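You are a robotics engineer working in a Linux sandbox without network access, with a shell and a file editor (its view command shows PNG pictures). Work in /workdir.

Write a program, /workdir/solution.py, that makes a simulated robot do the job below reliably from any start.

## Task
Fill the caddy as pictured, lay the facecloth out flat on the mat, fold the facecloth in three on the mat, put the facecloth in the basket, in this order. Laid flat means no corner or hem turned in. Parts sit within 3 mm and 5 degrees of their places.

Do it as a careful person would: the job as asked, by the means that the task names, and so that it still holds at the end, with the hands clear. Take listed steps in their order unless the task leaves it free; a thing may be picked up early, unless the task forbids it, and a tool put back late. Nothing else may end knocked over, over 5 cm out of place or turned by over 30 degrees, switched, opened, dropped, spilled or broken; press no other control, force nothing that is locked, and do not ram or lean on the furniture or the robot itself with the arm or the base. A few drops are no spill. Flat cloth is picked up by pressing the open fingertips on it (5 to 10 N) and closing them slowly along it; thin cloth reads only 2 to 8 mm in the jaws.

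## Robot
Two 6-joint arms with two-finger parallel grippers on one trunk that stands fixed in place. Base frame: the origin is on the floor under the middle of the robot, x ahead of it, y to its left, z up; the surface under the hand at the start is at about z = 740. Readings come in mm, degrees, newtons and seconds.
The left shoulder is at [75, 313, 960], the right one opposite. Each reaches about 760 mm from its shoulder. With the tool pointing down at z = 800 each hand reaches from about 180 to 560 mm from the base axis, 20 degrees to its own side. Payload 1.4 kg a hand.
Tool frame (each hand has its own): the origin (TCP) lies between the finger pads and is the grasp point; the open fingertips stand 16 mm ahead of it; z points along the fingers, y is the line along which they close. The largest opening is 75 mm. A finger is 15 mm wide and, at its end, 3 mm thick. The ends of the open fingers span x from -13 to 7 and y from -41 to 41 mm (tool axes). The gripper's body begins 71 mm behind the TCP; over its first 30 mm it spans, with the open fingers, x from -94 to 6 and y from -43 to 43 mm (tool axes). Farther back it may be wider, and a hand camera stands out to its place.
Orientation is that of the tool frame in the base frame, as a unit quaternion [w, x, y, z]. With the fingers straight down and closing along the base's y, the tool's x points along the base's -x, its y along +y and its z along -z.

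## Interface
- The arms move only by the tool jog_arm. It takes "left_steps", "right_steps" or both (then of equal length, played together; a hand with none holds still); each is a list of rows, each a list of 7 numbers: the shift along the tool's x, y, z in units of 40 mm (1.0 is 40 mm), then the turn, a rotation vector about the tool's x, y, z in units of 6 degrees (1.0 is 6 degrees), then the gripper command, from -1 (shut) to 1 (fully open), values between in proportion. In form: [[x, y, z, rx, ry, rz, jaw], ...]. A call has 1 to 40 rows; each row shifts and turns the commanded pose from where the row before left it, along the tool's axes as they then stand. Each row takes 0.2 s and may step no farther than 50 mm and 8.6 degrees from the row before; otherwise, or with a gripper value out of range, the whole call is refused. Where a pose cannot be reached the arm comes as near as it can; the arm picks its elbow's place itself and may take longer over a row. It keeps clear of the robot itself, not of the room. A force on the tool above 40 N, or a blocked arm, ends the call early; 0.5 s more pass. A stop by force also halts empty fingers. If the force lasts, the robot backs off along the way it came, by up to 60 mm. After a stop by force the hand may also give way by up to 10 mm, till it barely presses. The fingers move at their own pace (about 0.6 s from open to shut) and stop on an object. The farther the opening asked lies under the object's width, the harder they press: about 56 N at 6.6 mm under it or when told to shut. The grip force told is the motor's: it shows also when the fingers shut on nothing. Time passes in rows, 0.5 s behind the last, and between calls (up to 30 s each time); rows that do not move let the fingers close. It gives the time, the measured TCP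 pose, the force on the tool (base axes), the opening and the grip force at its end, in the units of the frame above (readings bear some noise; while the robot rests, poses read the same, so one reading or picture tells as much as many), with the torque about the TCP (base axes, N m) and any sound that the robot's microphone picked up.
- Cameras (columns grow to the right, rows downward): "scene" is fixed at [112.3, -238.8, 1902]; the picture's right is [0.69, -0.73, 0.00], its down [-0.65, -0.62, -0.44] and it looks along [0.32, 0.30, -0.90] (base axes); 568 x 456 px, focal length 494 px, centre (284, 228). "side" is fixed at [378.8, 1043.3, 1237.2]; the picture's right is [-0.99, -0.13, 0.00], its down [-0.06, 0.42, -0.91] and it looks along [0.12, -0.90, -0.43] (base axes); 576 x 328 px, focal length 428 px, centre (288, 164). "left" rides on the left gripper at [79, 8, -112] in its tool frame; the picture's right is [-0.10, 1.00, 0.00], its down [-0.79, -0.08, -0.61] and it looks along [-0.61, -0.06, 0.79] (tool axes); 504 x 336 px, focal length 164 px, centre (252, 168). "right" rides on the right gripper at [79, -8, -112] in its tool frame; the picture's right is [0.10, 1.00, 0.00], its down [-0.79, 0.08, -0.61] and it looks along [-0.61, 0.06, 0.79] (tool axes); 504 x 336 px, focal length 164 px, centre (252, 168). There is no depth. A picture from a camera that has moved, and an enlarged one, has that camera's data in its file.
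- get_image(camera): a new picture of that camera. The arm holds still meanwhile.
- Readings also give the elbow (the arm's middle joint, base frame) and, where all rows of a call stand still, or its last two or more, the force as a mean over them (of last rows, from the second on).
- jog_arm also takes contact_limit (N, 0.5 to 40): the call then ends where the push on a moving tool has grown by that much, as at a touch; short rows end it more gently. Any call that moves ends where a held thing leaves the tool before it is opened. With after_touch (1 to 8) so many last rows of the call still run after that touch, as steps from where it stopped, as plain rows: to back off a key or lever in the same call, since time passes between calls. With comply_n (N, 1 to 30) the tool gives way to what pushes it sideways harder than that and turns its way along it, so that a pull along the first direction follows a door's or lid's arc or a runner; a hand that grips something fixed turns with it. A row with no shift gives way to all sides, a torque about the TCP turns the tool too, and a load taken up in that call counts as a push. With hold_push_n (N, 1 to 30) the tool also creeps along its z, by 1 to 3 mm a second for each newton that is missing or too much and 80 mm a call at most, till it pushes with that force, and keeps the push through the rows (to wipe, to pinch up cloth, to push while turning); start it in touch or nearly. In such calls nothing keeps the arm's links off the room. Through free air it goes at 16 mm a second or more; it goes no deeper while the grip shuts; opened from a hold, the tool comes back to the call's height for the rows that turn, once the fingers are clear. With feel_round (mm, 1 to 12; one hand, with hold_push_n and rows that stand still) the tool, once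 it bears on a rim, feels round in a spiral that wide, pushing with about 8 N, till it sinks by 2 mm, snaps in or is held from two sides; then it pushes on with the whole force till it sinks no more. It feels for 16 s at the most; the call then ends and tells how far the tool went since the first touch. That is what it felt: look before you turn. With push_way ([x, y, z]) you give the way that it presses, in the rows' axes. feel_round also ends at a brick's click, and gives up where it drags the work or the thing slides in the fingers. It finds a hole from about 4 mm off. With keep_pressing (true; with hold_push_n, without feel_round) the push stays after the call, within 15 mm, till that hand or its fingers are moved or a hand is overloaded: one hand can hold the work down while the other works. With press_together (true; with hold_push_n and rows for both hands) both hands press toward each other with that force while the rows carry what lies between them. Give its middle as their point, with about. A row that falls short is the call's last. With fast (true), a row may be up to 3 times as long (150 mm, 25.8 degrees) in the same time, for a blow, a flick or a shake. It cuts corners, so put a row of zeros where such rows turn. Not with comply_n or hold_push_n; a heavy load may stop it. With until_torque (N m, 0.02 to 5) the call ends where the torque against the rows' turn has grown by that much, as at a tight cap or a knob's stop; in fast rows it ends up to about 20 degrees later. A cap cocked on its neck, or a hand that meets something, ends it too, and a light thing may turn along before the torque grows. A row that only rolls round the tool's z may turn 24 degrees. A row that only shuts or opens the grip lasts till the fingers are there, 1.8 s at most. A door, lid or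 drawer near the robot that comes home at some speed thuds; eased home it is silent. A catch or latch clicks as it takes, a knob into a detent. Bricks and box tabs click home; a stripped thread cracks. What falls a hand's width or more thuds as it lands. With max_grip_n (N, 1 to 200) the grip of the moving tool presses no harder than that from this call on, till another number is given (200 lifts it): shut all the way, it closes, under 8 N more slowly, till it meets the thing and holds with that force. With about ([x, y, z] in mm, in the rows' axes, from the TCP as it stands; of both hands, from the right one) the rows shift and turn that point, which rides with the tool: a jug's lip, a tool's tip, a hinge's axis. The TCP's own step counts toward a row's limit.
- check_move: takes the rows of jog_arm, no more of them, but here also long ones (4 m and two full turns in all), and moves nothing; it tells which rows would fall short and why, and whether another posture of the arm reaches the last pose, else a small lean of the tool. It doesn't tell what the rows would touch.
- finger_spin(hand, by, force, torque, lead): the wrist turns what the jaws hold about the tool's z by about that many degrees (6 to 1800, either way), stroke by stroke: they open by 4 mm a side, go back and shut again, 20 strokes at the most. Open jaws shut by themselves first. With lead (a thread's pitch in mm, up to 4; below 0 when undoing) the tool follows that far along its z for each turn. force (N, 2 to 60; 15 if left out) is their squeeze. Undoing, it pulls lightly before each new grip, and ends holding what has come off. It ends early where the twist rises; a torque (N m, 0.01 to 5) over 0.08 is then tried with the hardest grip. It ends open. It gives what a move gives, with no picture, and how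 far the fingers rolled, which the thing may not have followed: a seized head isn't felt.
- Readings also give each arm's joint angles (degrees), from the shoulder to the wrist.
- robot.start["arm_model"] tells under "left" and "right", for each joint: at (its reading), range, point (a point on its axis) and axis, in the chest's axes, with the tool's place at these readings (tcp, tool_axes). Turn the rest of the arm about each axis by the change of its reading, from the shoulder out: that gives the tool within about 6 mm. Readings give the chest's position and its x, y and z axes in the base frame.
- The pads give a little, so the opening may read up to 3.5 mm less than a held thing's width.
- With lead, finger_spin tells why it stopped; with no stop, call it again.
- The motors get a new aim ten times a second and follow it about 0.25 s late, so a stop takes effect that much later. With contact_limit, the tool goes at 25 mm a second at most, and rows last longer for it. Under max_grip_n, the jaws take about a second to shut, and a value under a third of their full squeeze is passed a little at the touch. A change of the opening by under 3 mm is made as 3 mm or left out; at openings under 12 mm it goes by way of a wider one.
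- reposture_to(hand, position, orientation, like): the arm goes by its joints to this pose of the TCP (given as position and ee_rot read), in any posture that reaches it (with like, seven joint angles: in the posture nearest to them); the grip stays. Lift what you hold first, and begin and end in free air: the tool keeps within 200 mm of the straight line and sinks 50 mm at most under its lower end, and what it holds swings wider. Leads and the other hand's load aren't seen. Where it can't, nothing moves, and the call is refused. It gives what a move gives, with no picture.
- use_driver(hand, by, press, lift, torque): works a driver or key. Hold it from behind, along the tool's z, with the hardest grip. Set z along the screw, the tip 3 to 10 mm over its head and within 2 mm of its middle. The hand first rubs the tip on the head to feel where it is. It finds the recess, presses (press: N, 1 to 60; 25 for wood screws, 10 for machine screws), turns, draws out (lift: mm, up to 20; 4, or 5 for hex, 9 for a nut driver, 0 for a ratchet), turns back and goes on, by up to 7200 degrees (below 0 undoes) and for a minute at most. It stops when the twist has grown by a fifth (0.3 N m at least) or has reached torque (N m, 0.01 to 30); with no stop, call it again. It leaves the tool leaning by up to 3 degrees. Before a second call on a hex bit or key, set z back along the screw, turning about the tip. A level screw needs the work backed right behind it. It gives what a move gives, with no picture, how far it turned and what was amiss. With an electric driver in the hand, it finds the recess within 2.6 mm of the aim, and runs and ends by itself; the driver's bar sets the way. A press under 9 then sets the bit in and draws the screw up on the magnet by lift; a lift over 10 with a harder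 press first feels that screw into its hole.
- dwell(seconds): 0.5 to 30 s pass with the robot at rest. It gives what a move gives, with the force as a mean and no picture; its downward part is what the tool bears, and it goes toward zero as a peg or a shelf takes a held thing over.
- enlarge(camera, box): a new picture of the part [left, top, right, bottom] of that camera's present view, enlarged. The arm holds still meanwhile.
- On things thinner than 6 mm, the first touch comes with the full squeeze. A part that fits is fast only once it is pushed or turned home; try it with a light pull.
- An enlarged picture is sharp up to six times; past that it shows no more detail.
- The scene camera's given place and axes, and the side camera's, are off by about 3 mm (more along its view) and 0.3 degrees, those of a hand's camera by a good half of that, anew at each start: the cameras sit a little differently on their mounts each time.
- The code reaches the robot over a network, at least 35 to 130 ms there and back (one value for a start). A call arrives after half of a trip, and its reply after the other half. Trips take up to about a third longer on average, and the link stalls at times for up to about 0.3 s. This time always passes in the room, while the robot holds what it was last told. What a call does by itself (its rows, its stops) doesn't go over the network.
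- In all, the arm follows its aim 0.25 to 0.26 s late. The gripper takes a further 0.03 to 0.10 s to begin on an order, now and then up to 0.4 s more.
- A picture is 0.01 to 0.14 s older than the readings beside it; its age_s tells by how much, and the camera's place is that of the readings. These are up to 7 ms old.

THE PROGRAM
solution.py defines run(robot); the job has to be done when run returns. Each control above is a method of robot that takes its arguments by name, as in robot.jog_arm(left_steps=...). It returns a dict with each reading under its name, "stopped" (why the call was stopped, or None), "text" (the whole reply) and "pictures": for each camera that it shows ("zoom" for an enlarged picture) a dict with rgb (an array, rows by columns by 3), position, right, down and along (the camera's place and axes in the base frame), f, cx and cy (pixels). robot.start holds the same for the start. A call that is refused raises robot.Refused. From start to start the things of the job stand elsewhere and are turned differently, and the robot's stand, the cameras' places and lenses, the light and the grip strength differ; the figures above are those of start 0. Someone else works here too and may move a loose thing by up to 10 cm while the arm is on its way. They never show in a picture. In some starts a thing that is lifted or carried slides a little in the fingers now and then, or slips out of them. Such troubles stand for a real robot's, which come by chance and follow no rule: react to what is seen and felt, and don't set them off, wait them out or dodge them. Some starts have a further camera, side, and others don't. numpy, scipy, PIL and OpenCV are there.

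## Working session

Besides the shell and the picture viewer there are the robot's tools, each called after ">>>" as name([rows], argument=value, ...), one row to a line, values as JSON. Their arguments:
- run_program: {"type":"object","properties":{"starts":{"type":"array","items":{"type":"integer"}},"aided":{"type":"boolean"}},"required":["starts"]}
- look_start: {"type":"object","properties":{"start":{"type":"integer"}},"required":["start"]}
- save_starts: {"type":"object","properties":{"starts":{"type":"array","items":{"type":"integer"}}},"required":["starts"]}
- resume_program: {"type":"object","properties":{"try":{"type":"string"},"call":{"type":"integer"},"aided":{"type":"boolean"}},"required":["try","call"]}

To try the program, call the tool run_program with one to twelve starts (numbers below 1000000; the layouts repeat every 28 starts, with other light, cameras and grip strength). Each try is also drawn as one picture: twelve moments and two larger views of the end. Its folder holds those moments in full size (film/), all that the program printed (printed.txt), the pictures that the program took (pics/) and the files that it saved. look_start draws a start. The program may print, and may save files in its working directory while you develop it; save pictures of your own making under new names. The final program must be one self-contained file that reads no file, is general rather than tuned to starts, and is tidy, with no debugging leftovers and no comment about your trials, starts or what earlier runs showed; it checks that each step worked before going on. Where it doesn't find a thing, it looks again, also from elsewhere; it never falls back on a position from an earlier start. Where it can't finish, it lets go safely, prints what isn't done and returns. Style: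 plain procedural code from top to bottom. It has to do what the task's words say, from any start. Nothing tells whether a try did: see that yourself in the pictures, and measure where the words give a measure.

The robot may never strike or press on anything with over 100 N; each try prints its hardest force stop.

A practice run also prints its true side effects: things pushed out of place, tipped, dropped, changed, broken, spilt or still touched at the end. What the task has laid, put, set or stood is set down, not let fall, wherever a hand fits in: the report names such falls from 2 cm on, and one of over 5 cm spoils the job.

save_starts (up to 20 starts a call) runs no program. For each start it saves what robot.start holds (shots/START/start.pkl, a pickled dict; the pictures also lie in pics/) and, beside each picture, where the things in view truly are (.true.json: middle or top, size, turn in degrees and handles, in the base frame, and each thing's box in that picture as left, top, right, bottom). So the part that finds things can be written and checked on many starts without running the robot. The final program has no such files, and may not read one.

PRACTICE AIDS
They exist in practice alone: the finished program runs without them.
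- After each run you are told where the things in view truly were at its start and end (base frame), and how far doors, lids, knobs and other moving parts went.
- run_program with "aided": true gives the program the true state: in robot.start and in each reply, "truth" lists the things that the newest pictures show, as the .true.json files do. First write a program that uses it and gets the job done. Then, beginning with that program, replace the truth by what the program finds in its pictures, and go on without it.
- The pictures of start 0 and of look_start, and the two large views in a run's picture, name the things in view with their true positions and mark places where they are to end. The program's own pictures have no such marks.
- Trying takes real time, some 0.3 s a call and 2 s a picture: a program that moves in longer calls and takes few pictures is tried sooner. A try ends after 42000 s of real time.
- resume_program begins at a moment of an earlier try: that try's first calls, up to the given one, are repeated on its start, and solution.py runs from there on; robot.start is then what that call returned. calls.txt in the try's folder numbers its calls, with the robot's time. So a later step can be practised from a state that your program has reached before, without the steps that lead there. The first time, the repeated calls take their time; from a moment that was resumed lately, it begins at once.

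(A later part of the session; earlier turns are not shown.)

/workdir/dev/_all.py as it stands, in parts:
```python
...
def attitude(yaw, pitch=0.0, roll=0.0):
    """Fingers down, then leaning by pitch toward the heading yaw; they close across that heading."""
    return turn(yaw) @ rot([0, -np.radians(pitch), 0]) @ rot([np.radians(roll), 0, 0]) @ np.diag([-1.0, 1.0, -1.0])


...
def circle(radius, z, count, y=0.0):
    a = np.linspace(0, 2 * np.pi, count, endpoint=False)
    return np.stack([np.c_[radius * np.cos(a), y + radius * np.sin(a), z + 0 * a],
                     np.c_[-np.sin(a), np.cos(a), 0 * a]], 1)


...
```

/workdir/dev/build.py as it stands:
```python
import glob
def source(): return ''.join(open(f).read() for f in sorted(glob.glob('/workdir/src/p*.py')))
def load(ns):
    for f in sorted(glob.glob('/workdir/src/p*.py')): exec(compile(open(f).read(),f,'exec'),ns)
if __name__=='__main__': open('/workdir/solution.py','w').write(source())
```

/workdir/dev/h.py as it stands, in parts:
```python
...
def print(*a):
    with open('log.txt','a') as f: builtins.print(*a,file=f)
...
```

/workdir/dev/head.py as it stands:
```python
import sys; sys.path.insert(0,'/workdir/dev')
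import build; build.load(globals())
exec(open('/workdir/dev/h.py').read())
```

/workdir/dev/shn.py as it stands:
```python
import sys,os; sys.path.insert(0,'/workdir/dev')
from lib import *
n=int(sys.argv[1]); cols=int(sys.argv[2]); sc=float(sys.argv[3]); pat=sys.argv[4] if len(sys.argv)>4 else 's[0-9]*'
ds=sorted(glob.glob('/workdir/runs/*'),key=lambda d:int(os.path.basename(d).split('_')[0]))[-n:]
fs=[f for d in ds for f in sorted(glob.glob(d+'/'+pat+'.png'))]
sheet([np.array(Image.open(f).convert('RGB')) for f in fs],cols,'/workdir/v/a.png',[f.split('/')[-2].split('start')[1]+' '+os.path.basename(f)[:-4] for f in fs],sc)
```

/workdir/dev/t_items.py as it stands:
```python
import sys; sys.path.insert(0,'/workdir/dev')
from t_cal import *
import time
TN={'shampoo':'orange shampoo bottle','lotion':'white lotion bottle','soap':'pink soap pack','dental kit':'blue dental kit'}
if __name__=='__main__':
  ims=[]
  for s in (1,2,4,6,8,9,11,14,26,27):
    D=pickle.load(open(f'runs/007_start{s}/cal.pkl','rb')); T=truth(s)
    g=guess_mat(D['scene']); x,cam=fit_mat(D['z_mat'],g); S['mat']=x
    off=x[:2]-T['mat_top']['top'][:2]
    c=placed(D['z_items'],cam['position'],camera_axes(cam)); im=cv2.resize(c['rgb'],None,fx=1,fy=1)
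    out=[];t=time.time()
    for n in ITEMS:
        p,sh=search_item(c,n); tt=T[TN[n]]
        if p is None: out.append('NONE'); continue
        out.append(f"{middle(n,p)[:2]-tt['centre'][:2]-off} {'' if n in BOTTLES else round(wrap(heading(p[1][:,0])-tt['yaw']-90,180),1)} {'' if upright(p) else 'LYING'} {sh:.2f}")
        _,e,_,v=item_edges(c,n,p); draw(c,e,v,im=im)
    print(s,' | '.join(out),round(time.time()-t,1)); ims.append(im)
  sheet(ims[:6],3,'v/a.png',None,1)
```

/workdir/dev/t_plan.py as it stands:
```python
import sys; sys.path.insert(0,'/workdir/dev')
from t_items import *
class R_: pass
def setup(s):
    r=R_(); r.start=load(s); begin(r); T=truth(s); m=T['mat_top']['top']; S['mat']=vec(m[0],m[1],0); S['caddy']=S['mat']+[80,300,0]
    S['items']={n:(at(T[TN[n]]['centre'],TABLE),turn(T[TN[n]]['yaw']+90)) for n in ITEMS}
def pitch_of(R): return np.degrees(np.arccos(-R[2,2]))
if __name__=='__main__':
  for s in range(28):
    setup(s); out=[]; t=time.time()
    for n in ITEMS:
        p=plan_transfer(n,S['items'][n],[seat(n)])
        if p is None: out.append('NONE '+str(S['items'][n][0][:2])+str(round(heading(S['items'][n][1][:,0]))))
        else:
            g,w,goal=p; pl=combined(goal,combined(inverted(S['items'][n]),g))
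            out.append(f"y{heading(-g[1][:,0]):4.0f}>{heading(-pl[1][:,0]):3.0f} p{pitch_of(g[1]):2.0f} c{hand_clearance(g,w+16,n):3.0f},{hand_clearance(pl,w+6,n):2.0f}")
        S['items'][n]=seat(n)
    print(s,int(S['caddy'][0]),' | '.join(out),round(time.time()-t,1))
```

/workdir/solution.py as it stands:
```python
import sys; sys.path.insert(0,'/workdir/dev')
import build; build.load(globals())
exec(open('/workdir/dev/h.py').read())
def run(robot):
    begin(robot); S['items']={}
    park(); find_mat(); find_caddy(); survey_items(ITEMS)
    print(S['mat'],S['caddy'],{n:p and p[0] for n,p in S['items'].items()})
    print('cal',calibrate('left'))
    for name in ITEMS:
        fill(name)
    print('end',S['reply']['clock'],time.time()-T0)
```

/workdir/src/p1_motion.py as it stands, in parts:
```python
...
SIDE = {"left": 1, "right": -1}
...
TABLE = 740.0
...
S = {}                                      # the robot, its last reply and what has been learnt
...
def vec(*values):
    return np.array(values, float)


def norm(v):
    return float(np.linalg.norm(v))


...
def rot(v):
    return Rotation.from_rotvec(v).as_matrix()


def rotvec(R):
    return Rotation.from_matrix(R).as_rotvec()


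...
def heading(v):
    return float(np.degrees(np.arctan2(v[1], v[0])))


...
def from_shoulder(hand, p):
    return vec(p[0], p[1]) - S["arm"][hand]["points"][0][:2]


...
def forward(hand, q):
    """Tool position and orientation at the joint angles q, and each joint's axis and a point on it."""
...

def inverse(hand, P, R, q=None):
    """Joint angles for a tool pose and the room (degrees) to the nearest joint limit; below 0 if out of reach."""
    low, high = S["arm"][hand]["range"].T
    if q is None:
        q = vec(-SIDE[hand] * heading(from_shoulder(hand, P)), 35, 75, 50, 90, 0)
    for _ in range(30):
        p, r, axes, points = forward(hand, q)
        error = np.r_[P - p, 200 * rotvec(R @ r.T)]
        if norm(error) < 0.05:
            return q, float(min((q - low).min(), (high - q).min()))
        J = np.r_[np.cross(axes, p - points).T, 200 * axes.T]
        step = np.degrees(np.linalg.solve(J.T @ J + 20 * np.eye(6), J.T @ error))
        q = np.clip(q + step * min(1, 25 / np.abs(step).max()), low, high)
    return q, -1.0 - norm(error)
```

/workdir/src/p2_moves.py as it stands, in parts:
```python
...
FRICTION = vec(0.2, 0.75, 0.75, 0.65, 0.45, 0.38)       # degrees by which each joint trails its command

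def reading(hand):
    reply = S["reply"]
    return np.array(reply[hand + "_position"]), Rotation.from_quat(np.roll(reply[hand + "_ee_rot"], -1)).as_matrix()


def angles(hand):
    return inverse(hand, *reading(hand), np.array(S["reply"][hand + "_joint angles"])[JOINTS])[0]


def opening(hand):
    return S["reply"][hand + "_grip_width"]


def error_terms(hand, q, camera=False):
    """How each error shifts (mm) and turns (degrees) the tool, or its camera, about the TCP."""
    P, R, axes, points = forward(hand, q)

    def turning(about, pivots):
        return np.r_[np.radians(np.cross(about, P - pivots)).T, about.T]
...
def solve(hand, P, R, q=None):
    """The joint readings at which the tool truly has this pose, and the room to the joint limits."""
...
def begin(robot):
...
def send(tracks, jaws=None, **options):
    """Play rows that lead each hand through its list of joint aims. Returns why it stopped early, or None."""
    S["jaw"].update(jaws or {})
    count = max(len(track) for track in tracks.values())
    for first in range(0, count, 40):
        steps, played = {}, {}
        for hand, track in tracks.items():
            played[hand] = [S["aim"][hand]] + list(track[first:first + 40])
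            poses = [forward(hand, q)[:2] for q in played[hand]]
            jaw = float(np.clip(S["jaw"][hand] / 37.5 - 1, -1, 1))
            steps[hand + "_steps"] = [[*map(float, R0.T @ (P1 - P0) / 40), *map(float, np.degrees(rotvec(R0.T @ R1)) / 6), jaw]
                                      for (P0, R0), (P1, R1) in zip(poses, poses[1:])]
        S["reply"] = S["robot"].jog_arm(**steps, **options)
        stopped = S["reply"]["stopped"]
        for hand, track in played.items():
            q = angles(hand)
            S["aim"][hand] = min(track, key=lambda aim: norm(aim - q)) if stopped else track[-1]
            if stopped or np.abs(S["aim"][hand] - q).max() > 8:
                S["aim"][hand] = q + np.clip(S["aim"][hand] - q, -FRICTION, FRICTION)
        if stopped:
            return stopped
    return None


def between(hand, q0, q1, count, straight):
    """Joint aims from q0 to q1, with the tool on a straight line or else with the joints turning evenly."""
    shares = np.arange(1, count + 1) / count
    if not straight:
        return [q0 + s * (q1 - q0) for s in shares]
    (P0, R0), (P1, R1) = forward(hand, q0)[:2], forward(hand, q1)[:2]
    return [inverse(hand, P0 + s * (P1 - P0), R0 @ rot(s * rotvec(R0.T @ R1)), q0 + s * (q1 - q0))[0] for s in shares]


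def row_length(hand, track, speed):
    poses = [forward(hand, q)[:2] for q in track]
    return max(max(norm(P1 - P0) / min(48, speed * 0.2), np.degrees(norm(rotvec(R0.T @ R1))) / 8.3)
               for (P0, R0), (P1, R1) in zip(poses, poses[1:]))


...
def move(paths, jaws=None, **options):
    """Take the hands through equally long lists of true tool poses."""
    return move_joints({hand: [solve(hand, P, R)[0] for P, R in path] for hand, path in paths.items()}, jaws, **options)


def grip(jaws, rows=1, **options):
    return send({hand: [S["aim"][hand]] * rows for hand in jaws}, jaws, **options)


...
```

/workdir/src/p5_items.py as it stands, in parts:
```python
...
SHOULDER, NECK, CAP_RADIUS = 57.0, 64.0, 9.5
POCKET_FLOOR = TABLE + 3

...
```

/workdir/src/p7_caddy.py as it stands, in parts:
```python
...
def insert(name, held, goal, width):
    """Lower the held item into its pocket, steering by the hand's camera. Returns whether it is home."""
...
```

```bash
cd /workdir; for s in 0 1; do echo == $s; cut -c1-220 runs/009_start$s/log.txt | head -50; done
```

```text
== 0
[472.4  63.    0. ] [552.7 364.3   0.1] {'shampoo': array([452.1, 365.6, 740. ]), 'lotion': array([351.5, 531.7, 740. ]), 'soap': array([415.8, 281.1, 740. ]), 'dental kit': array([367. , 337.3, 740. ])}
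cal True
sight shampoo ([451.6, 367.39, 740.0], array([0. , 0. , 3.1])) 0.5 
at grasp left 28.5 P [447.1 366.4 790.8] lag [0.04, 0.73, 0.65, -0.78, 0.24, -0.1] F [1.1, 0.3, 1.6] w 44.0 0.1 
gripped left 30.1 P [446.7 366.6 788.9] lag [0.09, 0.68, 0.27, -0.23, 0.25, -0.05] F [-0.55, -0.23, 1.14] w 27.1 22.3 
== 1
[575.  -36.9   0.1] [654.9 263.9   0.1] {'shampoo': array([576.8, 255.5, 740. ]), 'lotion': array([468.8, 437.5, 740. ]), 'soap': array([485. , 325.6, 740. ]), 'dental kit': array([455.9, 215.7, 740. ])}
cal True
sight shampoo ([575.76, 257.79, 740.0], array([ 0. ,  0. , -0.2])) 0.5 
at grasp left 32.3 P [569.6 257.7 786.6] lag [-0.09, 0.8, -0.58, 0.16, -0.34, 0.14] F [-2.2, -0.1, 0.1] w 44.1 0.0 
gripped left 34.3 P [570.7 257.1 786.5] lag [-0.15, 0.63, -0.33, 0.19, -0.41, -0.03] F [-3.2, 0.48, 0.54] w 27.0 17.2 
carry 45 None
over left 36.2 P [648.  327.2 831.9] lag [-0.04, 1.22, -2.41, 1.75, -0.61, -0.14] F [-12.7, -1.4, -0.4] w 27.0 17.1 
held shampoo ([657.18, 325.84, 778.18], array([-0.1, -0.8, -1.2])) 0.62 [0.31, 0.14, 0.48, 0.28, 1.79, 4.38]
caddy fit [0.56, -1.85, -0.27, 0.13, -0.05, -0.16] 195 225
held change [-1.8 -2.4  1.7] [-0.1 -1.   0.6]
foot [ 3.  -2.   9.9]
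held shampoo ([656.34, 328.45, 775.41], array([-0.4, -0.6, -1.4])) 0.58 [0.28, 0.15, 0.39, 0.21, 1.32, 1.95]
caddy fit [0.46, -1.63, -0.92, 0.15, -0.05, -0.17] 199 222
held change [ 1.  -0.4  0.5] [ 0.4 -0.2  0.1]
foot [2.1 0.9 6.5]
5 foot [24.36, -1.27, -44.54] lag [-0.15, 0.75, 0.75, 0.65, 0.45, -0.14] [-12.3, 0.6, 6.3]
3.5 foot [-15.44, -1.24, -18.22] lag [-0.2, -0.75, 0.75, -0.65, 0.37, -0.19] [7.7, 1.0, -2.7]
2 foot [-6.59, 4.29, -48.4] lag [-0.16, 0.75, 0.75, 0.65, -0.0, 0.38] [-4.5, -0.5, 23.8]
0.5 foot [-9.82, 3.89, -49.76] lag [-0.2, 0.75, 0.75, 0.65, -0.45, 0.38] [5.1, -1.7, 31.7]
-1 foot [2.56, 5.5, -45.9] lag [-0.2, 0.75, 0.75, 0.65, -0.45, 0.38] [-5.4, 0.7, 3.2]
-3 foot [6.81, 5.51, -35.01] lag [-0.2, 0.75, 0.75, 0.65, -0.45, 0.38] [4.1, -0.3, 6.5]
-6 foot [-2.04, 5.65, -43.13] lag [-0.2, 0.75, 0.75, 0.65, -0.45, 0.38] [-6.2, -1.6, 24.0]
-14 foot [-7.88, 5.67, -51.26] [2.5, -1.9, 36.2]
-22 foot [6.52, 6.96, -49.76] [-7.4, 0.9, -0.2]
-27 foot [14.86, 6.92, -33.95] [5.0, -0.7, 3.6]
shampoo inserted True
sight lotion ([468.83, 437.54, 740.0], array([0. , 0. , 0.9])) 0.0 
search lotion None 0.4 
not taken
```

```bash
cd /workdir; cut -c1-200 runs/009_start4/log.txt; tail -12 runs/009_start0/calls.txt | cut -c1-300
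```

```text
[418.8  12.3  -0.3] [500.4 312.6  -0.3] {'shampoo': array([414.4, 236.1, 740. ]), 'lotion': array([334.4, 328.4, 740. ]), 'soap': array([266.4, 385.5, 740. ]), 'dental kit': array([404. , 357.3, 740. 
cal True
sight shampoo ([414.34, 237.66, 740.0], array([0. , 0. , 0.9])) 0.56 
at grasp left 28.7 P [409.2 238.4 788.9] lag [-0.02, 0.81, -0.02, -0.56, -0.55, -0.05] F [0.6, 0.0, 1.5] w 44.1 0.0 
gripped left 30.4 P [409.6 237.8 788.6] lag [0.04, 0.89, -0.22, -0.18, -0.21, 0.11] F [-0.34, 0.01, 1.62] w 27.0 21.0 
carry 45 None
over left 32.6 P [494.8 372.3 835.5] lag [0.04, 1.14, -1.64, 1.2, 0.46, 0.56] F [-8.8, -1.4, -1.1] w 27.0 20.6 
held shampoo ([500.71, 376.39, 781.77], array([ 0.8, -0.8, 30.5])) 0.3 [0.58, 0.32, 1.15, 0.31, 0.99, 4.56]
shampoo inserted False
sight lotion ([332.68, 326.95, 740.0], array([ 0.,  0., -6.])) 0.66 
at grasp left 46.6 P [327.3 325.7 789.6] lag [0.17, 0.84, -0.16, -0.52, -0.19, 0.17] F [0.5, 0.9, 1.8] w 44.5 0.0 
gripped left 48.3 P [326.7 325.2 788.1] lag [0.14, 0.52, -0.18, -0.4, -0.06, 0.25] F [-0.6, 0.4, 0.75] w 27.0 21.2 
carry 100 None
over left 51.7 P [496.  341.3 891. ] lag [0.27, 0.7, -0.89, 0.55, -0.41, -0.68] F [-8.4, 0.0, -0.8] w 27.0 21.2 
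held lotion ([503.32, 331.23, 783.6], array([ -0.7,  -1.6, -73.2])) 0.53 [0.34, 0.62, 1.55, 1.22, 0.7, 4.64]
caddy fit [0.31, 2.51, -0.23, -0.0, -0.0, -0.09] 35 154
held change [-0.1  2.1 -2.9] [ 0.3 -1.3 -0.1]
foot [ 3.1  0.2 15.4]
held lotion ([500.02, 331.22, 775.19], array([  0.3,  -0.9, -73.1])) 0.42 [0.21, 0.38, 0.78, 0.63, 0.3, 1.96]
caddy fit [-0.96, -0.08, -0.52, -0.0, 0.02, 0.22] 22 139
lotion inserted False
sight soap ([265.27, 383.34, 740.0], array([ 0. ,  0. , 64.3])) 0.73 
at grasp left 74.3 P [263.8 379.3 788.5] lag [0.51, 0.82, -0.12, -0.35, 0.13, 0.56] F [0.3, -0.1, 1.5] w 33.1 0.0 
gripped left 75.8 P [263.7 379.4 786.9] lag [0.56, 0.41, -0.14, -0.02, 0.14, 0.6] F [0.2, 0.68, 1.39] w 17.5 20.2 
carry 100 stopped in row 5 (left hand): the held thing left the tool; the commanded pose is now the measured one
over left 77.9 P [264.1 379.4 884.2] lag [-0.06, -0.72, -0.41, 0.65, 0.04, 0.27] F [0.2, 0.5, 1.2] w 0.0 38.8 stopped in row 5 (left hand): the held thing left the tool; the commanded pose is now the 
held soap ([502.34, 290.51, 778.5], array([-0.1, -0.1, -0.8])) 0.0 [4.12, 5.0, 3.85, 4.99, 4.9, 4.99]
soap inserted False
sight dental kit ([401.05, 358.98, 740.0], array([  0. ,   0. , 162.7])) 0.77 
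at grasp left 96.0 P [396.6 359.9 805.3] lag [-0.41, -0.15, 0.38, -0.4, 0.03, -0.02] F [0.7, -0.2, 0.6] w 35.0 0.1 
gripped left 97.6 P [395.3 359.7 802.8] lag [-0.42, -0.22, -0.19, 0.24, 0.03, -0.03] F [-0.7, -0.23, 0.75] w 19.0 17.5 
carry 60 None
over left 99.8 P [492.4 249.5 863.3] lag [-0.2, 1.21, -2.58, 1.83, 0.78, 0.29] F [-8.2, 1.2, -1.6] w 19.0 17.6 
held dental kit ([506.53, 253.91, 784.8], array([  0.1,  -0.4, 180. ])) 0.71 [0.66, 0.12, 1.49, 0.24, 1.09, 0.59]
caddy fit [-0.48, -0.82, -0.57, 0.05, 0.01, -0.14] 46 73
held change [-1.5  0.2  1.1] [-0.3  0.7 -0. ]
foot [ 6.   0.5 16.2]
held dental kit ([502.43, 252.91, 776.86], array([  0.5,  -0.3, 179.9])) 0.72 [0.3, 0.2, 0.55, 0.15, 0.46, 0.61]
caddy fit [-0.68, 0.22, -0.37, -0.01, 0.03, 0.0] 36 65
held change [-0.2  0.7  1. ] [ 0.   0.6 -0.5]
foot [1.7 0.6 8.5]
5 foot [0.58, 0.25, 6.32] lag [-0.28, -1.74, 0.26, -0.39, 0.61, -0.18] [4.9, -1.0, -1.5]
3.5 foot [-0.07, -0.08, 3.54] lag [-0.25, -1.58, 0.0, -0.17, 0.71, -0.08] [4.5, 0.1, 0.0]
2 foot [1.19, 0.37, 2.47] lag [-0.24, 0.35, -0.89, -0.0, 0.58, -0.06] [-2.5, 0.4, 0.2]
0.5 foot [-0.49, 0.56, -0.2] lag [-0.14, 0.38, -0.2, 0.13, 0.62, -0.05] [0.0, -0.4, 1.3]
-1 foot [-0.71, 0.26, -0.43] lag [-0.1, 0.26, 0.14, -0.64, 0.64, 0.02] [-2.5, -0.7, 0.8]
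-3 foot [-0.59, 0.16, -0.51] lag [-0.09, 0.37, 0.57, -1.33, 0.62, 0.0] [3.1, 0.0, 5.4]
-6 foot [0.77, -0.11, -7.83] lag [-0.12, 0.19, 0.5, -0.97, 0.6, -0.02] [-0.4, 0.8, 2.0]
-14 foot [0.09, -0.29, -14.58] [-0.8, 0.1, 1.1]
-22 foot [0.23, -0.26, -22.49] [-0.4, 0.8, 3.7]
-27 foot [0.23, -0.16, -22.49] [-1.2, 0.3, 4.8]
dental kit inserted True
end 120.7 352.1572263240814
15 19.3 s jog_arm
16 20.8 s jog_arm
17 21.8 s jog_arm
18 22.8 s jog_arm
19 22.8 s enlarge
20 23.9 s jog_arm
21 24.9 s jog_arm
22 25.6 s jog_arm
23 27.6 s jog_arm
24 28.5 s jog_arm
25 30.1 s jog_arm
26 39.0 s jog_arm
```

```bash
cd /workdir
python3 - <<'E'
import sys; sys.path.insert(0,'/workdir/dev')
from t_plan import *
setup(1); a=S['arm']['left']; print(a['range'].T, a['at'])
for p in (20,26,32,38):
  for z in (790,835):
    print(p,z,solve('left',vec(652,326,z),attitude(0,p)))
setup(0)
for P in ((446.7,366.6,789),(446.7,366.6,834),(548,426,834),(548,426,880)):
    print(solve('left',vec(*P),attitude(15,12)),solve('left',vec(*P),attitude(15,5)))
E
python3 dev/shn.py 4 6 0.55
```

```text
[[-148.  -88.    2.  -88.    2. -118.]
 [ 173.  118.  175.   88.  178.  118.]] [-32.    5.5 103.4  72.   91.  -31.9]
20 790 (array([-2.6, 75.9, 29.2, 55.6, 89.2, -2.4]), -22.67404379277283)
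20 835 (array([-2.6, 72.2, 27. , 61.4, 89.2, -2.4]), -30.8304739953893)
26 790 (array([-2.7, 76.4, 28.8, 49.9, 88.9, -2.4]), 26.78567588862507)
26 835 (array([-2.7, 80.6, 10. , 64.3, 88.9, -2.4]), -4.398398550418021)
32 790 (array([-2.7, 65.3, 52.7, 31.1, 88.6, -2.4]), 50.65406749940198)
32 835 (array([-2.7, 62.7, 47.5, 38.9, 88.6, -2.4]), 45.4798577863851)
38 790 (array([-2.8, 59.6, 66.5, 17. , 88.3, -2.3]), 58.4298369022062)
38 835 (array([-2.8, 55.8, 63.1, 24.2, 88.3, -2.3]), 61.07473224805476)
(array([ -9.9,  37.3, 101.2,  30.6,  91.2,   5. ]), 57.389333392685415) (array([-10.1,  42.9,  91.4,  41.7,  90.6,   4.8]), 46.30355918510201)
(array([-9.9, 32.4, 97.4, 39.1, 91.2,  5. ]), 48.87013913267598) (array([-10.1,  38.6,  87.6,  49.8,  90.6,   4.9]), 38.190883066704906)
(array([-14.5,  59.9,  49. ,  60.1,  90.4,   0.5]), 27.944282685714064) (array([-14.5,  83.6,   2.1,  88. ,  90.3,   0.5]), -5.162430613960041)
(array([-14.4,  60.3,  37.7,  70.9,  90.4,   0.5]), 17.086867507184124) (array([-14.5,  66.5,  27. ,  79.7,  90.3,   0.5]), -29.31190423074826)
```

View /workdir/v/a.png

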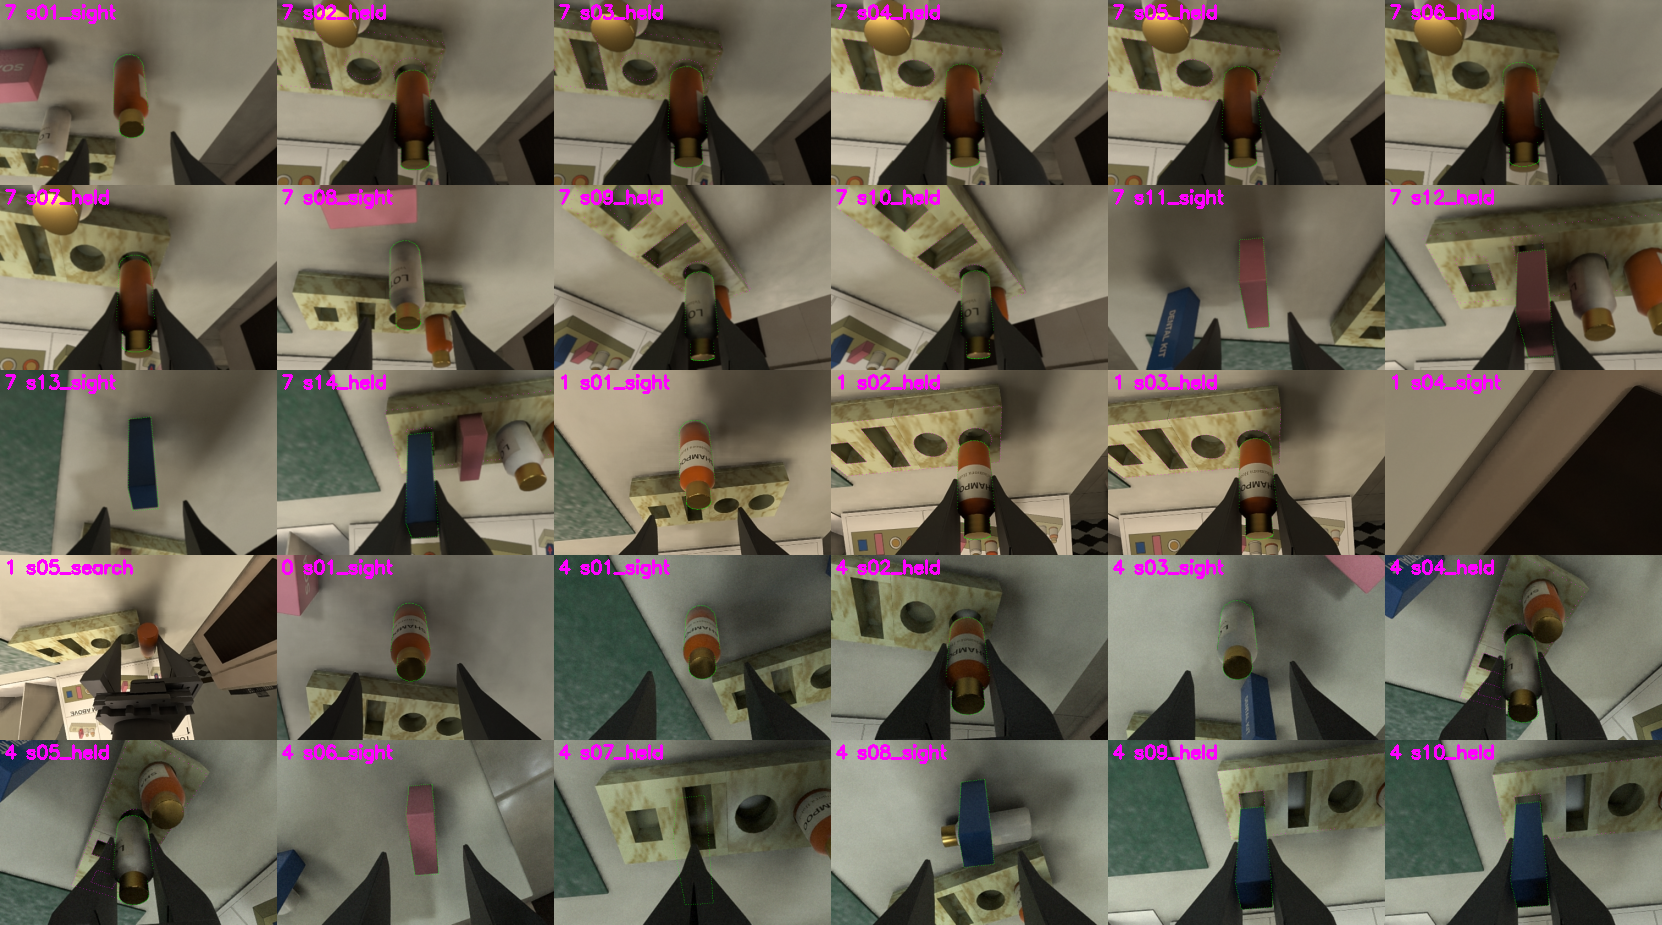

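```bash
cd /workdir; python3 - <<'E'
f='src/p1_motion.py'; s=open(f).read()
i=s.index("def inverse(")
s=s[:i]+'''def inverse(hand, P, R, q=None):
    """Joint angles for a tool pose, and the room (degrees) to the joint limits and to a straight elbow.

    Out of reach, the room is below 0 and the angles are those that come nearest.
    """
    low, high = S["arm"][hand]["range"].T
    low = np.maximum(low, [-180, -180, 15, -180, -180, -180])
    if q is None:
        q = vec(-SIDE[hand] * heading(from_shoulder(hand, P)), 35, 75, 50, 90, 0)
    best, least, damping = q, np.inf, 20.0
    for _ in range(30):
        p, r, axes, points = forward(hand, q)
        error = np.r_[P - p, 200 * rotvec(R @ r.T)]
        if norm(error) < 0.02:
            return q, float(np.minimum((q - low) * [1, 1, 0.25, 1, 1, 1], high - q).min())
        if norm(error) < least:
            if least - norm(error) < 0.002:
                break
            best, least, left, damping = q, norm(error), error, max(20.0, damping / 4)
            J = np.r_[np.cross(axes, p - points).T, 200 * axes.T]
            pull = J.T @ left
            J = J * ~(((q <= low) & (pull < 0)) | ((q >= high) & (pull > 0)))
        else:
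            damping *= 10
        step = np.degrees(np.linalg.solve(J.T @ J + damping * np.eye(6), J.T @ left))
        q = np.clip(best + step * min(1, 25 / max(1e-9, np.abs(step).max())), low, high)
    return best, -0.01 - least
'''
open(f,'w').write(s)
f='src/p2_moves.py'; s=open(f).read()
old=s[s.index("        for hand, track in played.items():\n            q = angles(hand)"):s.index("def between(")]
new='''        for hand, track in played.items():
            S["aim"][hand] = angles(hand) if stopped else track[-1]
        if stopped:
            return stopped
    return None


'''
s=s.replace(old,new)
old=s[s.index("def between("):s.index("def row_length(")]
new='''def between(hand, q0, q1, count, straight):
    """Joint aims from q0 to q1, with the tool on a straight line if asked and possible, else with the joints turning evenly."""
    shares = np.arange(1, count + 1) / count
    even = [q0 + s * (q1 - q0) for s in shares]
    if not straight:
        return even
    (P0, R0), (P1, R1) = forward(hand, q0)[:2], forward(hand, q1)[:2]
    line = [inverse(hand, P0 + s * (P1 - P0), R0 @ rot(s * rotvec(R0.T @ R1)), q) for s, q in zip(shares, even)]
    return [q for q, _ in line] if min(room for _, room in line) > -15 else even


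'''
s=s.replace(old,new)
open(f,'w').write(s)
f='src/p5_items.py'; s=open(f).read()
s=s.replace("POCKET_FLOOR = TABLE + 3","POCKET_FLOOR = TABLE + 6")
open(f,'w').write(s)
E
python3 - <<'E'
import sys; sys.path.insert(0,'/workdir/dev')
from t_plan import *
setup(1)
t=time.time()
for p in (5,20,26,32,38):
  for z in (790,835):
    print(p,z,solve('left',vec(652,326,z),attitude(0,p)))
print(time.time()-t)
E
cat dev/head.py - > solution.py <<'E'
def run(robot):
    begin(robot); h='left'; out=[]
    for P,p in (((430,330,880),15),((640,330,880),40)):
        move({h:[(vec(*P),attitude(0,p))]},straight=False)
        rec=[(S['reply']['clock'],S['aim'][h].copy(),angles(h))]
        for k in range(3):
            grip({h:75}); rec.append((S['reply']['clock'],S['aim'][h].copy(),angles(h)))
        base=S['aim'][h].copy(); sg=vec(1,-1,1,1,1,1)
        seq=list(np.arange(0.2,2.01,0.2))+[2.0]+list(np.arange(1.8,-2.01,-0.2))+[-2.0]+list(np.arange(-1.8,1.21,0.2))+[2.5,2.5,-2.5,-2.5,0,1,2,3,1,-1,-2]
        for a in seq:
            send({h:[base+a*sg*FRICTION/0.75]})
            rec.append((S['reply']['clock'],S['aim'][h].copy(),angles(h)))
        out.append(rec)
    pickle.dump(out,open('fr.pkl','wb'))
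E
```

```text
5 790 (array([-2.4, 82.8, 15. , 66.3, 89.8, -2.4]), -53.802985706843685)
5 835 (array([-2.4, 78.2, 15. , 69.8, 89.8, -2.4]), -58.68597511442648)
20 790 (array([-2.6, 82.9, 15. , 60.1, 89.2, -2.4]), -13.3440854524365)
20 835 (array([-2.6, 78.1, 15. , 63.8, 89.2, -2.4]), -18.223523908957922)
26 790 (array([-2.7, 76.4, 28.8, 49.9, 88.9, -2.4]), 3.446418972156268)
26 835 (array([-2.7, 78.2, 15. , 61.4, 88.9, -2.4]), -2.040915025911615)
32 790 (array([-2.7, 65.3, 52.7, 31.1, 88.6, -2.4]), 9.413516874850496)
32 835 (array([-2.7, 62.7, 47.5, 38.9, 88.6, -2.4]), 8.119966817655012)
38 790 (array([-2.8, 59.6, 66.5, 17. , 88.3, -2.3]), 12.87141144995585)
38 835 (array([-2.8, 55.8, 63.1, 24.2, 88.3, -2.3]), 12.01868306201369)
0.03426027297973633
```

>>> run_program(starts=[1,4])

```text
start 1: the program ran to its end; ended at 98 s after 126 calls; force stops 0; side effects: none; picture: runs/010_start1/film.png
truly, at the start (base frame, mm): orange shampoo bottle middle [573.0, 252.0, 778.0], turned -89.0 degrees; white lotion bottle middle [465.0, 434.0, 778.0], turned -108.0 degrees; pink soap pack middle [481.0, 322.0, 764.0], turned 171.0 degrees; blue dental kit middle [452.0, 212.0, 782.0], turned -121.0 degrees; facecloth middle [457.0, -395.0, 761.0], its own corners [[470.0, -399.0, 743.0], [448.0, -491.0, 743.0], [401.0, -517.0, 746.0], [426.0, -268.0, 743.0]], 29% lying open; mat top [570.0, -40.0, 744.0], turned -90.0 degrees; basket top [688.0, -441.0, 744.0], turned -89.0 degrees
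truly, at the end (base frame, mm): orange shampoo bottle middle [573.0, 252.0, 778.0], turned -89.0 degrees; white lotion bottle middle [465.0, 434.0, 778.0], turned -108.0 degrees; pink soap pack middle [481.0, 322.0, 764.0], turned 171.0 degrees; blue dental kit middle [452.0, 212.0, 782.0], turned -121.0 degrees; facecloth middle [457.0, -395.0, 761.0], its own corners [[470.0, -399.0, 743.0], [448.0, -491.0, 743.0], [401.0, -517.0, 746.0], [426.0, -268.0, 743.0]], 29% lying open; mat top [570.0, -40.0, 744.0], turned -90.0 degrees; basket top [688.0, -441.0, 744.0], turned -89.0 degrees; onyx caddy middle [650.0, 260.0, 754.0], turned -90.0 degrees; caddy leaflet middle [916.0, 261.0, 873.0], turned -89.0 degrees

start 4: the program ran to its end; ended at 99 s after 126 calls; force stops 0; side effects: none; picture: runs/010_start4/film.png
truly, at the start (base frame, mm): orange shampoo bottle middle [414.0, 233.0, 778.0], turned -97.0 degrees; white lotion bottle middle [334.0, 325.0, 778.0], turned 19.0 degrees; pink soap pack middle [267.0, 381.0, 764.0], turned -25.0 degrees; blue dental kit middle [404.0, 354.0, 782.0], turned -105.0 degrees; facecloth middle [358.0, -360.0, 766.0], its own corners [[361.0, -352.0, 742.0], [385.0, -454.0, 747.0], [410.0, -402.0, 797.0], [290.0, -248.0, 743.0]], 23% lying open; mat top [420.0, 10.0, 744.0], turned -90.0 degrees; basket top [538.0, -372.0, 744.0], turned -81.0 degrees; onyx caddy middle [500.0, 310.0, 754.0], turned -90.0 degrees
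truly, at the end (base frame, mm): orange shampoo bottle middle [414.0, 233.0, 778.0], turned -97.0 degrees; white lotion bottle middle [334.0, 325.0, 778.0], turned 19.0 degrees; pink soap pack middle [267.0, 381.0, 764.0], turned -25.0 degrees; blue dental kit middle [404.0, 354.0, 782.0], turned -105.0 degrees; facecloth middle [358.0, -360.0, 766.0], its own corners [[361.0, -352.0, 742.0], [385.0, -454.0, 747.0], [410.0, -402.0, 797.0], [290.0, -248.0, 743.0]], 23% lying open; mat top [420.0, 10.0, 744.0], turned -90.0 degrees; basket top [538.0, -372.0, 744.0], turned -81.0 degrees; caddy leaflet middle [782.0, 310.0, 873.0], turned -87.0 degrees; onyx caddy middle [500.0, 310.0, 754.0], turned -90.0 degrees
```

```bash
cd /workdir; python3 - <<'E'
import pickle,numpy as np,cv2
from PIL import Image
try:
    import matplotlib; print('mpl')
except Exception as e: print(e)
W=np.full((4*230,6*270,3),255,np.uint8)
r=0
for s in (1,4):
  for rec in pickle.load(open(f'runs/010_start{s}/fr.pkl','rb')):
    A=np.array([x[1] for x in rec]); Q=np.array([x[2] for x in rec])
    print(s,np.round((A-Q)[:4],2).tolist())
    for j in range(6):
        lag=(A-Q)[:,j]; q=Q[:,j]-Q[3,j]; F=[0.2,0.75,0.75,0.65,0.45,0.38][j]
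        x0,y0=j*270,r*230+115
        cv2.line(W,(x0,y0),(x0+260,y0),(200,200,200))
        for g in (-1,1): cv2.line(W,(x0,int(y0-g*40)),(x0+260,int(y0-g*40)),(220,220,255))
        for k in range(len(lag)):
            cv2.circle(W,(x0+k*4+4,int(y0-lag[k]/F*40)),2,(255,0,0),-1); cv2.circle(W,(x0+k*4+4,int(y0-q[k]/F*40)),2,(0,0,255),-1)
    r+=1
Image.fromarray(W).save('v/a.png')
E
```

```text
No module named 'matplotlib'
1 [[0.51, 0.56, -0.94, -0.14, -0.39, 0.45], [0.45, 0.67, -1.09, 0.01, -0.51, 0.4], [0.45, 0.67, -1.09, 0.01, -0.51, 0.4], [0.45, 0.65, -1.06, 0.0, -0.51, 0.39]]
1 [[-0.03, 0.51, 0.28, -0.78, -0.12, 0.38], [-0.03, 0.48, 0.43, -0.9, -0.12, 0.38], [-0.04, 0.48, 0.43, -0.9, -0.13, 0.37], [-0.04, 0.46, 0.49, -0.94, -0.13, 0.37]]
4 [[0.07, 0.87, 0.38, -0.84, -0.61, -0.55], [0.0, 0.81, 0.16, -0.8, -0.51, -0.51], [0.0, 0.83, 0.12, -0.77, -0.51, -0.51], [0.02, 0.82, 0.12, -0.77, -0.51, -0.5]]
4 [[0.24, 1.05, -1.29, -0.21, -0.19, 0.68], [0.22, 0.95, -1.13, -0.27, -0.2, 0.66], [0.21, 0.95, -1.12, -0.29, -0.21, 0.65], [0.21, 0.93, -1.07, -0.31, -0.21, 0.65]]
```

View /workdir/v/a.png

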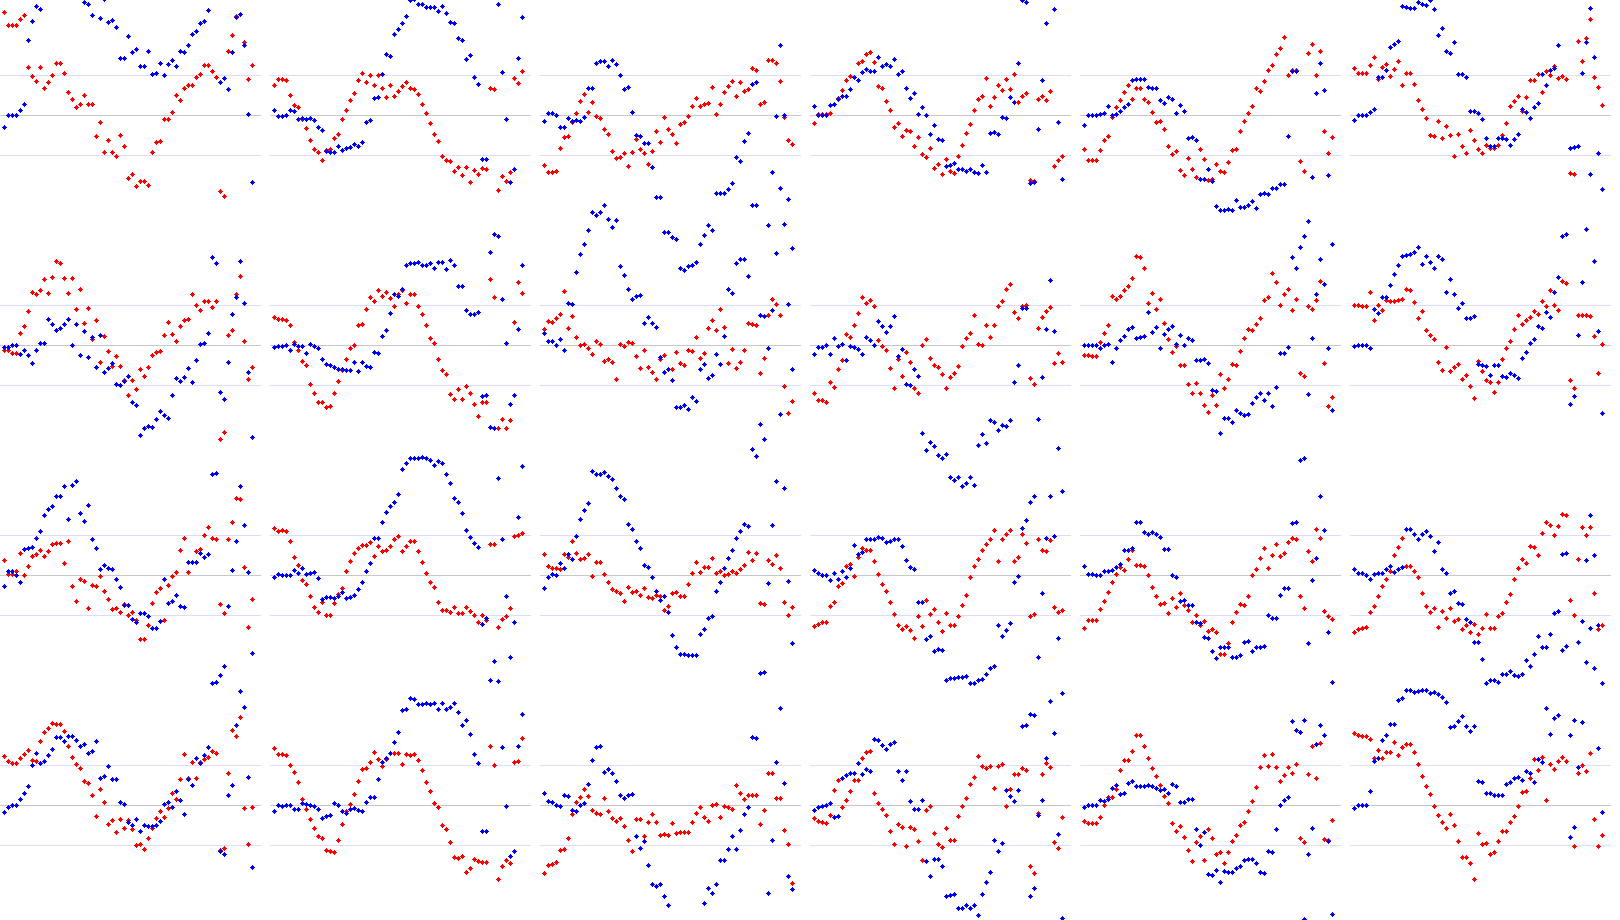

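```bash
cd /workdir; python3 - <<'E'
import sys; sys.path.insert(0,'/workdir/dev')
from t_plan import *
np.set_printoptions(precision=3)
D=pickle.load(open('runs/007_start1/cal.pkl','rb'))
r=R_(); r.start=D['start']; begin(r)
e=D['hand'][0]; print({k:v for k,v in e['r'].items() if k.startswith('left')}); print({k:v for k,v in e['pic'].items() if k!='rgb'})
print(D['start']['arm_model']['left'])
d=[]
for e in D['hand'][:16]:
    S['reply']=e['r']; q=np.array(e['r']['left_joint angles'])[JOINTS]
    P,R,ax,pts=forward('left',q); p,rr=reading('left')
    print(angles('left')-q, P-p, pts[2]-e['r']['left_elbow'])
E
```

```text
{'left_position': [469.3, 83.0, 884.3], 'left_ee_rot': [0.169, 0.587, 0.783, -0.12], 'left_wrist_force': [-6.4, 3.9, -1.4], 'left_wrist_torque': [-0.03, -0.09, 0.02], 'left_grip_width': 74.9, 'left_grip_force': 0.1, 'left_joint angles': [25.6, 35.8, 0.0, 79.1, 48.2, 72.9, -45.6], 'left_elbow': [217.0, 225.1, 1174.0], "left joints allow a turn about the tool's z of": [70.0, -170.0]}
{'position': array([443.5, 197.9, 955.3]), 'right': array([0.98 , 0.194, 0.049]), 'down': array([ 0.051, -0.477,  0.877]), 'along': array([ 0.194, -0.857, -0.477]), 'f': 164.3, 'cx': 252.0, 'cy': 168.0, 'age_s': 0.048}
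{'at': [-32.01, 5.49, 0.0, 103.42, 71.96, 90.99, -31.89], 'range': [[-148.0, 173.0], [-88.0, 118.0], [0.0, 0.0], [2.0, 175.0], [-88.0, 88.0], [2.0, 178.0], [-118.0, 118.0]], 'point': [[60.0, 300.0, -40.9], [77.0, 310.6, 0.0], [77.0, 310.6, 0.0], [98.4, 324.0, 262.8], [311.4, 457.2, 240.1], [343.9, 477.5, 165.6], [309.7, 456.8, 130.9]], 'axis': [[0.0, 0.0, -1.0], [-0.5301, 0.8479, 0.0], [0.0, 0.0, 0.0], [-0.5301, 0.8479, 0.0], [-0.5301, 0.8479, 0.0], [0.8478, 0.5301, -0.0152], [0.022, -0.0066, 0.9997]], 'slides': [False, False, False, False, False, False, False], 'tcp': [262.8, 457.6, 0.9], 'tool_axes': [[-0.9998, -0.0021, 0.022], [-0.002, 1.0, 0.0066], [-0.022, 0.0066, -0.9997]]}
[-0.026  0.045  0.058 -0.13  -0.049  0.023] [-0.191  0.026  0.537] [ 0.136 -0.479  0.235]
[ 0.031  0.158 -0.324  0.199  0.013 -0.052] [-0.179  0.2   -0.107] [-0.248 -0.011 -0.084]
[-0.007 -0.005 -0.005  0.01  -0.049 -0.045] [ 0.011  0.066 -0.091] [-0.412 -0.438 -0.188]
[-0.01   0.042 -0.083  0.046 -0.1   -0.172] [-0.219  0.066 -0.095] [ 0.498 -0.267  0.195]
[-0.054  0.047 -0.057  0.091 -0.055 -0.045] [-0.079 -0.382  0.19 ] [-0.257  0.387  0.547]
[-0.051  0.116 -0.223  0.1    0.019  0.039] [-0.294 -0.437 -0.06 ] [-0.517  0.006 -0.532]
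[ 0.034  0.101 -0.079  0.107  0.039  0.027] [0.339 0.047 0.708] [-0.156  0.373  0.361]
[-0.017 -0.027  0.03  -0.11  -0.016 -0.009] [-0.344 -0.003 -0.037] [-0.141 -0.236  0.378]
[-0.057 -0.034  0.006 -0.083  0.041  0.011] [-0.584 -0.418 -0.327] [-0.292  0.366  0.226]
[-0.019  0.095 -0.163  0.016 -0.069 -0.05 ] [-0.541  0.143 -0.052] [-0.413 -0.011 -0.306]
[-0.027 -0.027  0.044 -0.124 -0.063 -0.031] [-0.337  0.184 -0.199] [0.057 0.13  0.603]
[-0.003  0.151 -0.167  0.097 -0.012 -0.012] [-0.281 -0.013  0.22 ] [-0.168 -0.16   0.001]
[ 0.041  0.03   0.116 -0.132  0.038  0.129] [0.298 0.192 0.76 ] [0.165 0.305 0.707]
[-0.052 -0.026  0.016 -0.039 -0.044 -0.037] [-0.174 -0.203 -0.067] [0.049 0.063 0.237]
[-0.058  0.068 -0.017 -0.045 -0.115 -0.048] [-0.322 -0.093  0.469] [ 0.11  -0.122 -0.265]
[-0.075  0.049 -0.037 -0.051  0.008 -0.068] [-0.586 -0.523  0.112] [-0.124 -0.425 -0.102]
```

```bash
cd /workdir; python3 - <<'E'
f='src/p2_moves.py'; s=open(f).read()
old=s[s.index("def reading(hand):"):s.index("def opening(hand):")]
new='''def angles(hand):
    """The joint angles, refined by the finer reading of the TCP's position."""
    q = np.array(S["reply"][hand + "_joint angles"])[JOINTS]
    P, _, axes, points = forward(hand, q)
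    lever = np.radians(np.cross(axes, P - points)).T
    return q + lever.T @ np.linalg.solve(lever @ lever.T + 16 * np.eye(3), S["reply"][hand + "_position"] - P)


def reading(hand):
    return forward(hand, angles(hand))[:2]


'''
s=s.replace(old,new)
open(f,'w').write(s)
E
cat dev/head.py - > solution.py <<'E'
def run(robot):
    begin(robot); h='left'; out=[]
    for P,p in (((430,330,880),15),((640,330,880),40)):
        move({h:[(vec(*P),attitude(0,p))]},straight=False)
        rec=[(S['reply']['clock'],S['aim'][h].copy(),angles(h),S['reply'][h+'_wrist_force'])]
        for k in range(2):
            grip({h:75}); rec.append((S['reply']['clock'],S['aim'][h].copy(),angles(h),S['reply'][h+'_wrist_force']))
        base=S['aim'][h].copy()
        seq=list(np.arange(0.25,2.01,0.25))+list(np.arange(1.75,-2.01,-0.25))+list(np.arange(-1.75,0.01,0.25))
        for sg in (vec(1,-1,1,1,1,1),vec(0,0,1,0,0,0)):
          for a in seq:
            send({h:[base+a*sg*FRICTION/0.75]})
            rec.append((S['reply']['clock'],S['aim'][h].copy(),angles(h),S['reply'][h+'_wrist_force']))
        out.append(rec)
    pickle.dump(out,open('fr.pkl','wb'))
E
cat > dev/t_fr2.py <<'E'
import pickle,numpy as np,cv2,glob,sys
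from PIL import Image
W=np.full((4*230,6*275,3),255,np.uint8)
r=0
for f in sorted(glob.glob(f'runs/{sys.argv[1]}_start*/fr.pkl')):
  for rec in pickle.load(open(f,'rb')):
    A=np.array([x[1] for x in rec]); Q=np.array([x[2] for x in rec])
    for j in range(6):
        lag=(A-Q)[:,j]; q=Q[:,j]-Q[2,j]; F=[0.2,0.75,0.75,0.65,0.45,0.38][j]
        x0,y0=j*275,r*230+115
        cv2.line(W,(x0,y0),(x0+265,y0),(200,200,200))
        for g in (-1,1): cv2.line(W,(x0,int(y0-g*35)),(x0+265,int(y0-g*35)),(220,220,255))
        for k in range(len(lag)):
            cv2.circle(W,(x0+k*4+2,int(y0-lag[k]/F*35)),2,(255,0,0),-1); cv2.circle(W,(x0+k*4+2,int(y0-q[k]/F*35)),2,(0,0,255),-1)
    r+=1
Image.fromarray(W).save('v/a.png')
E
```

```text
(no output)
```

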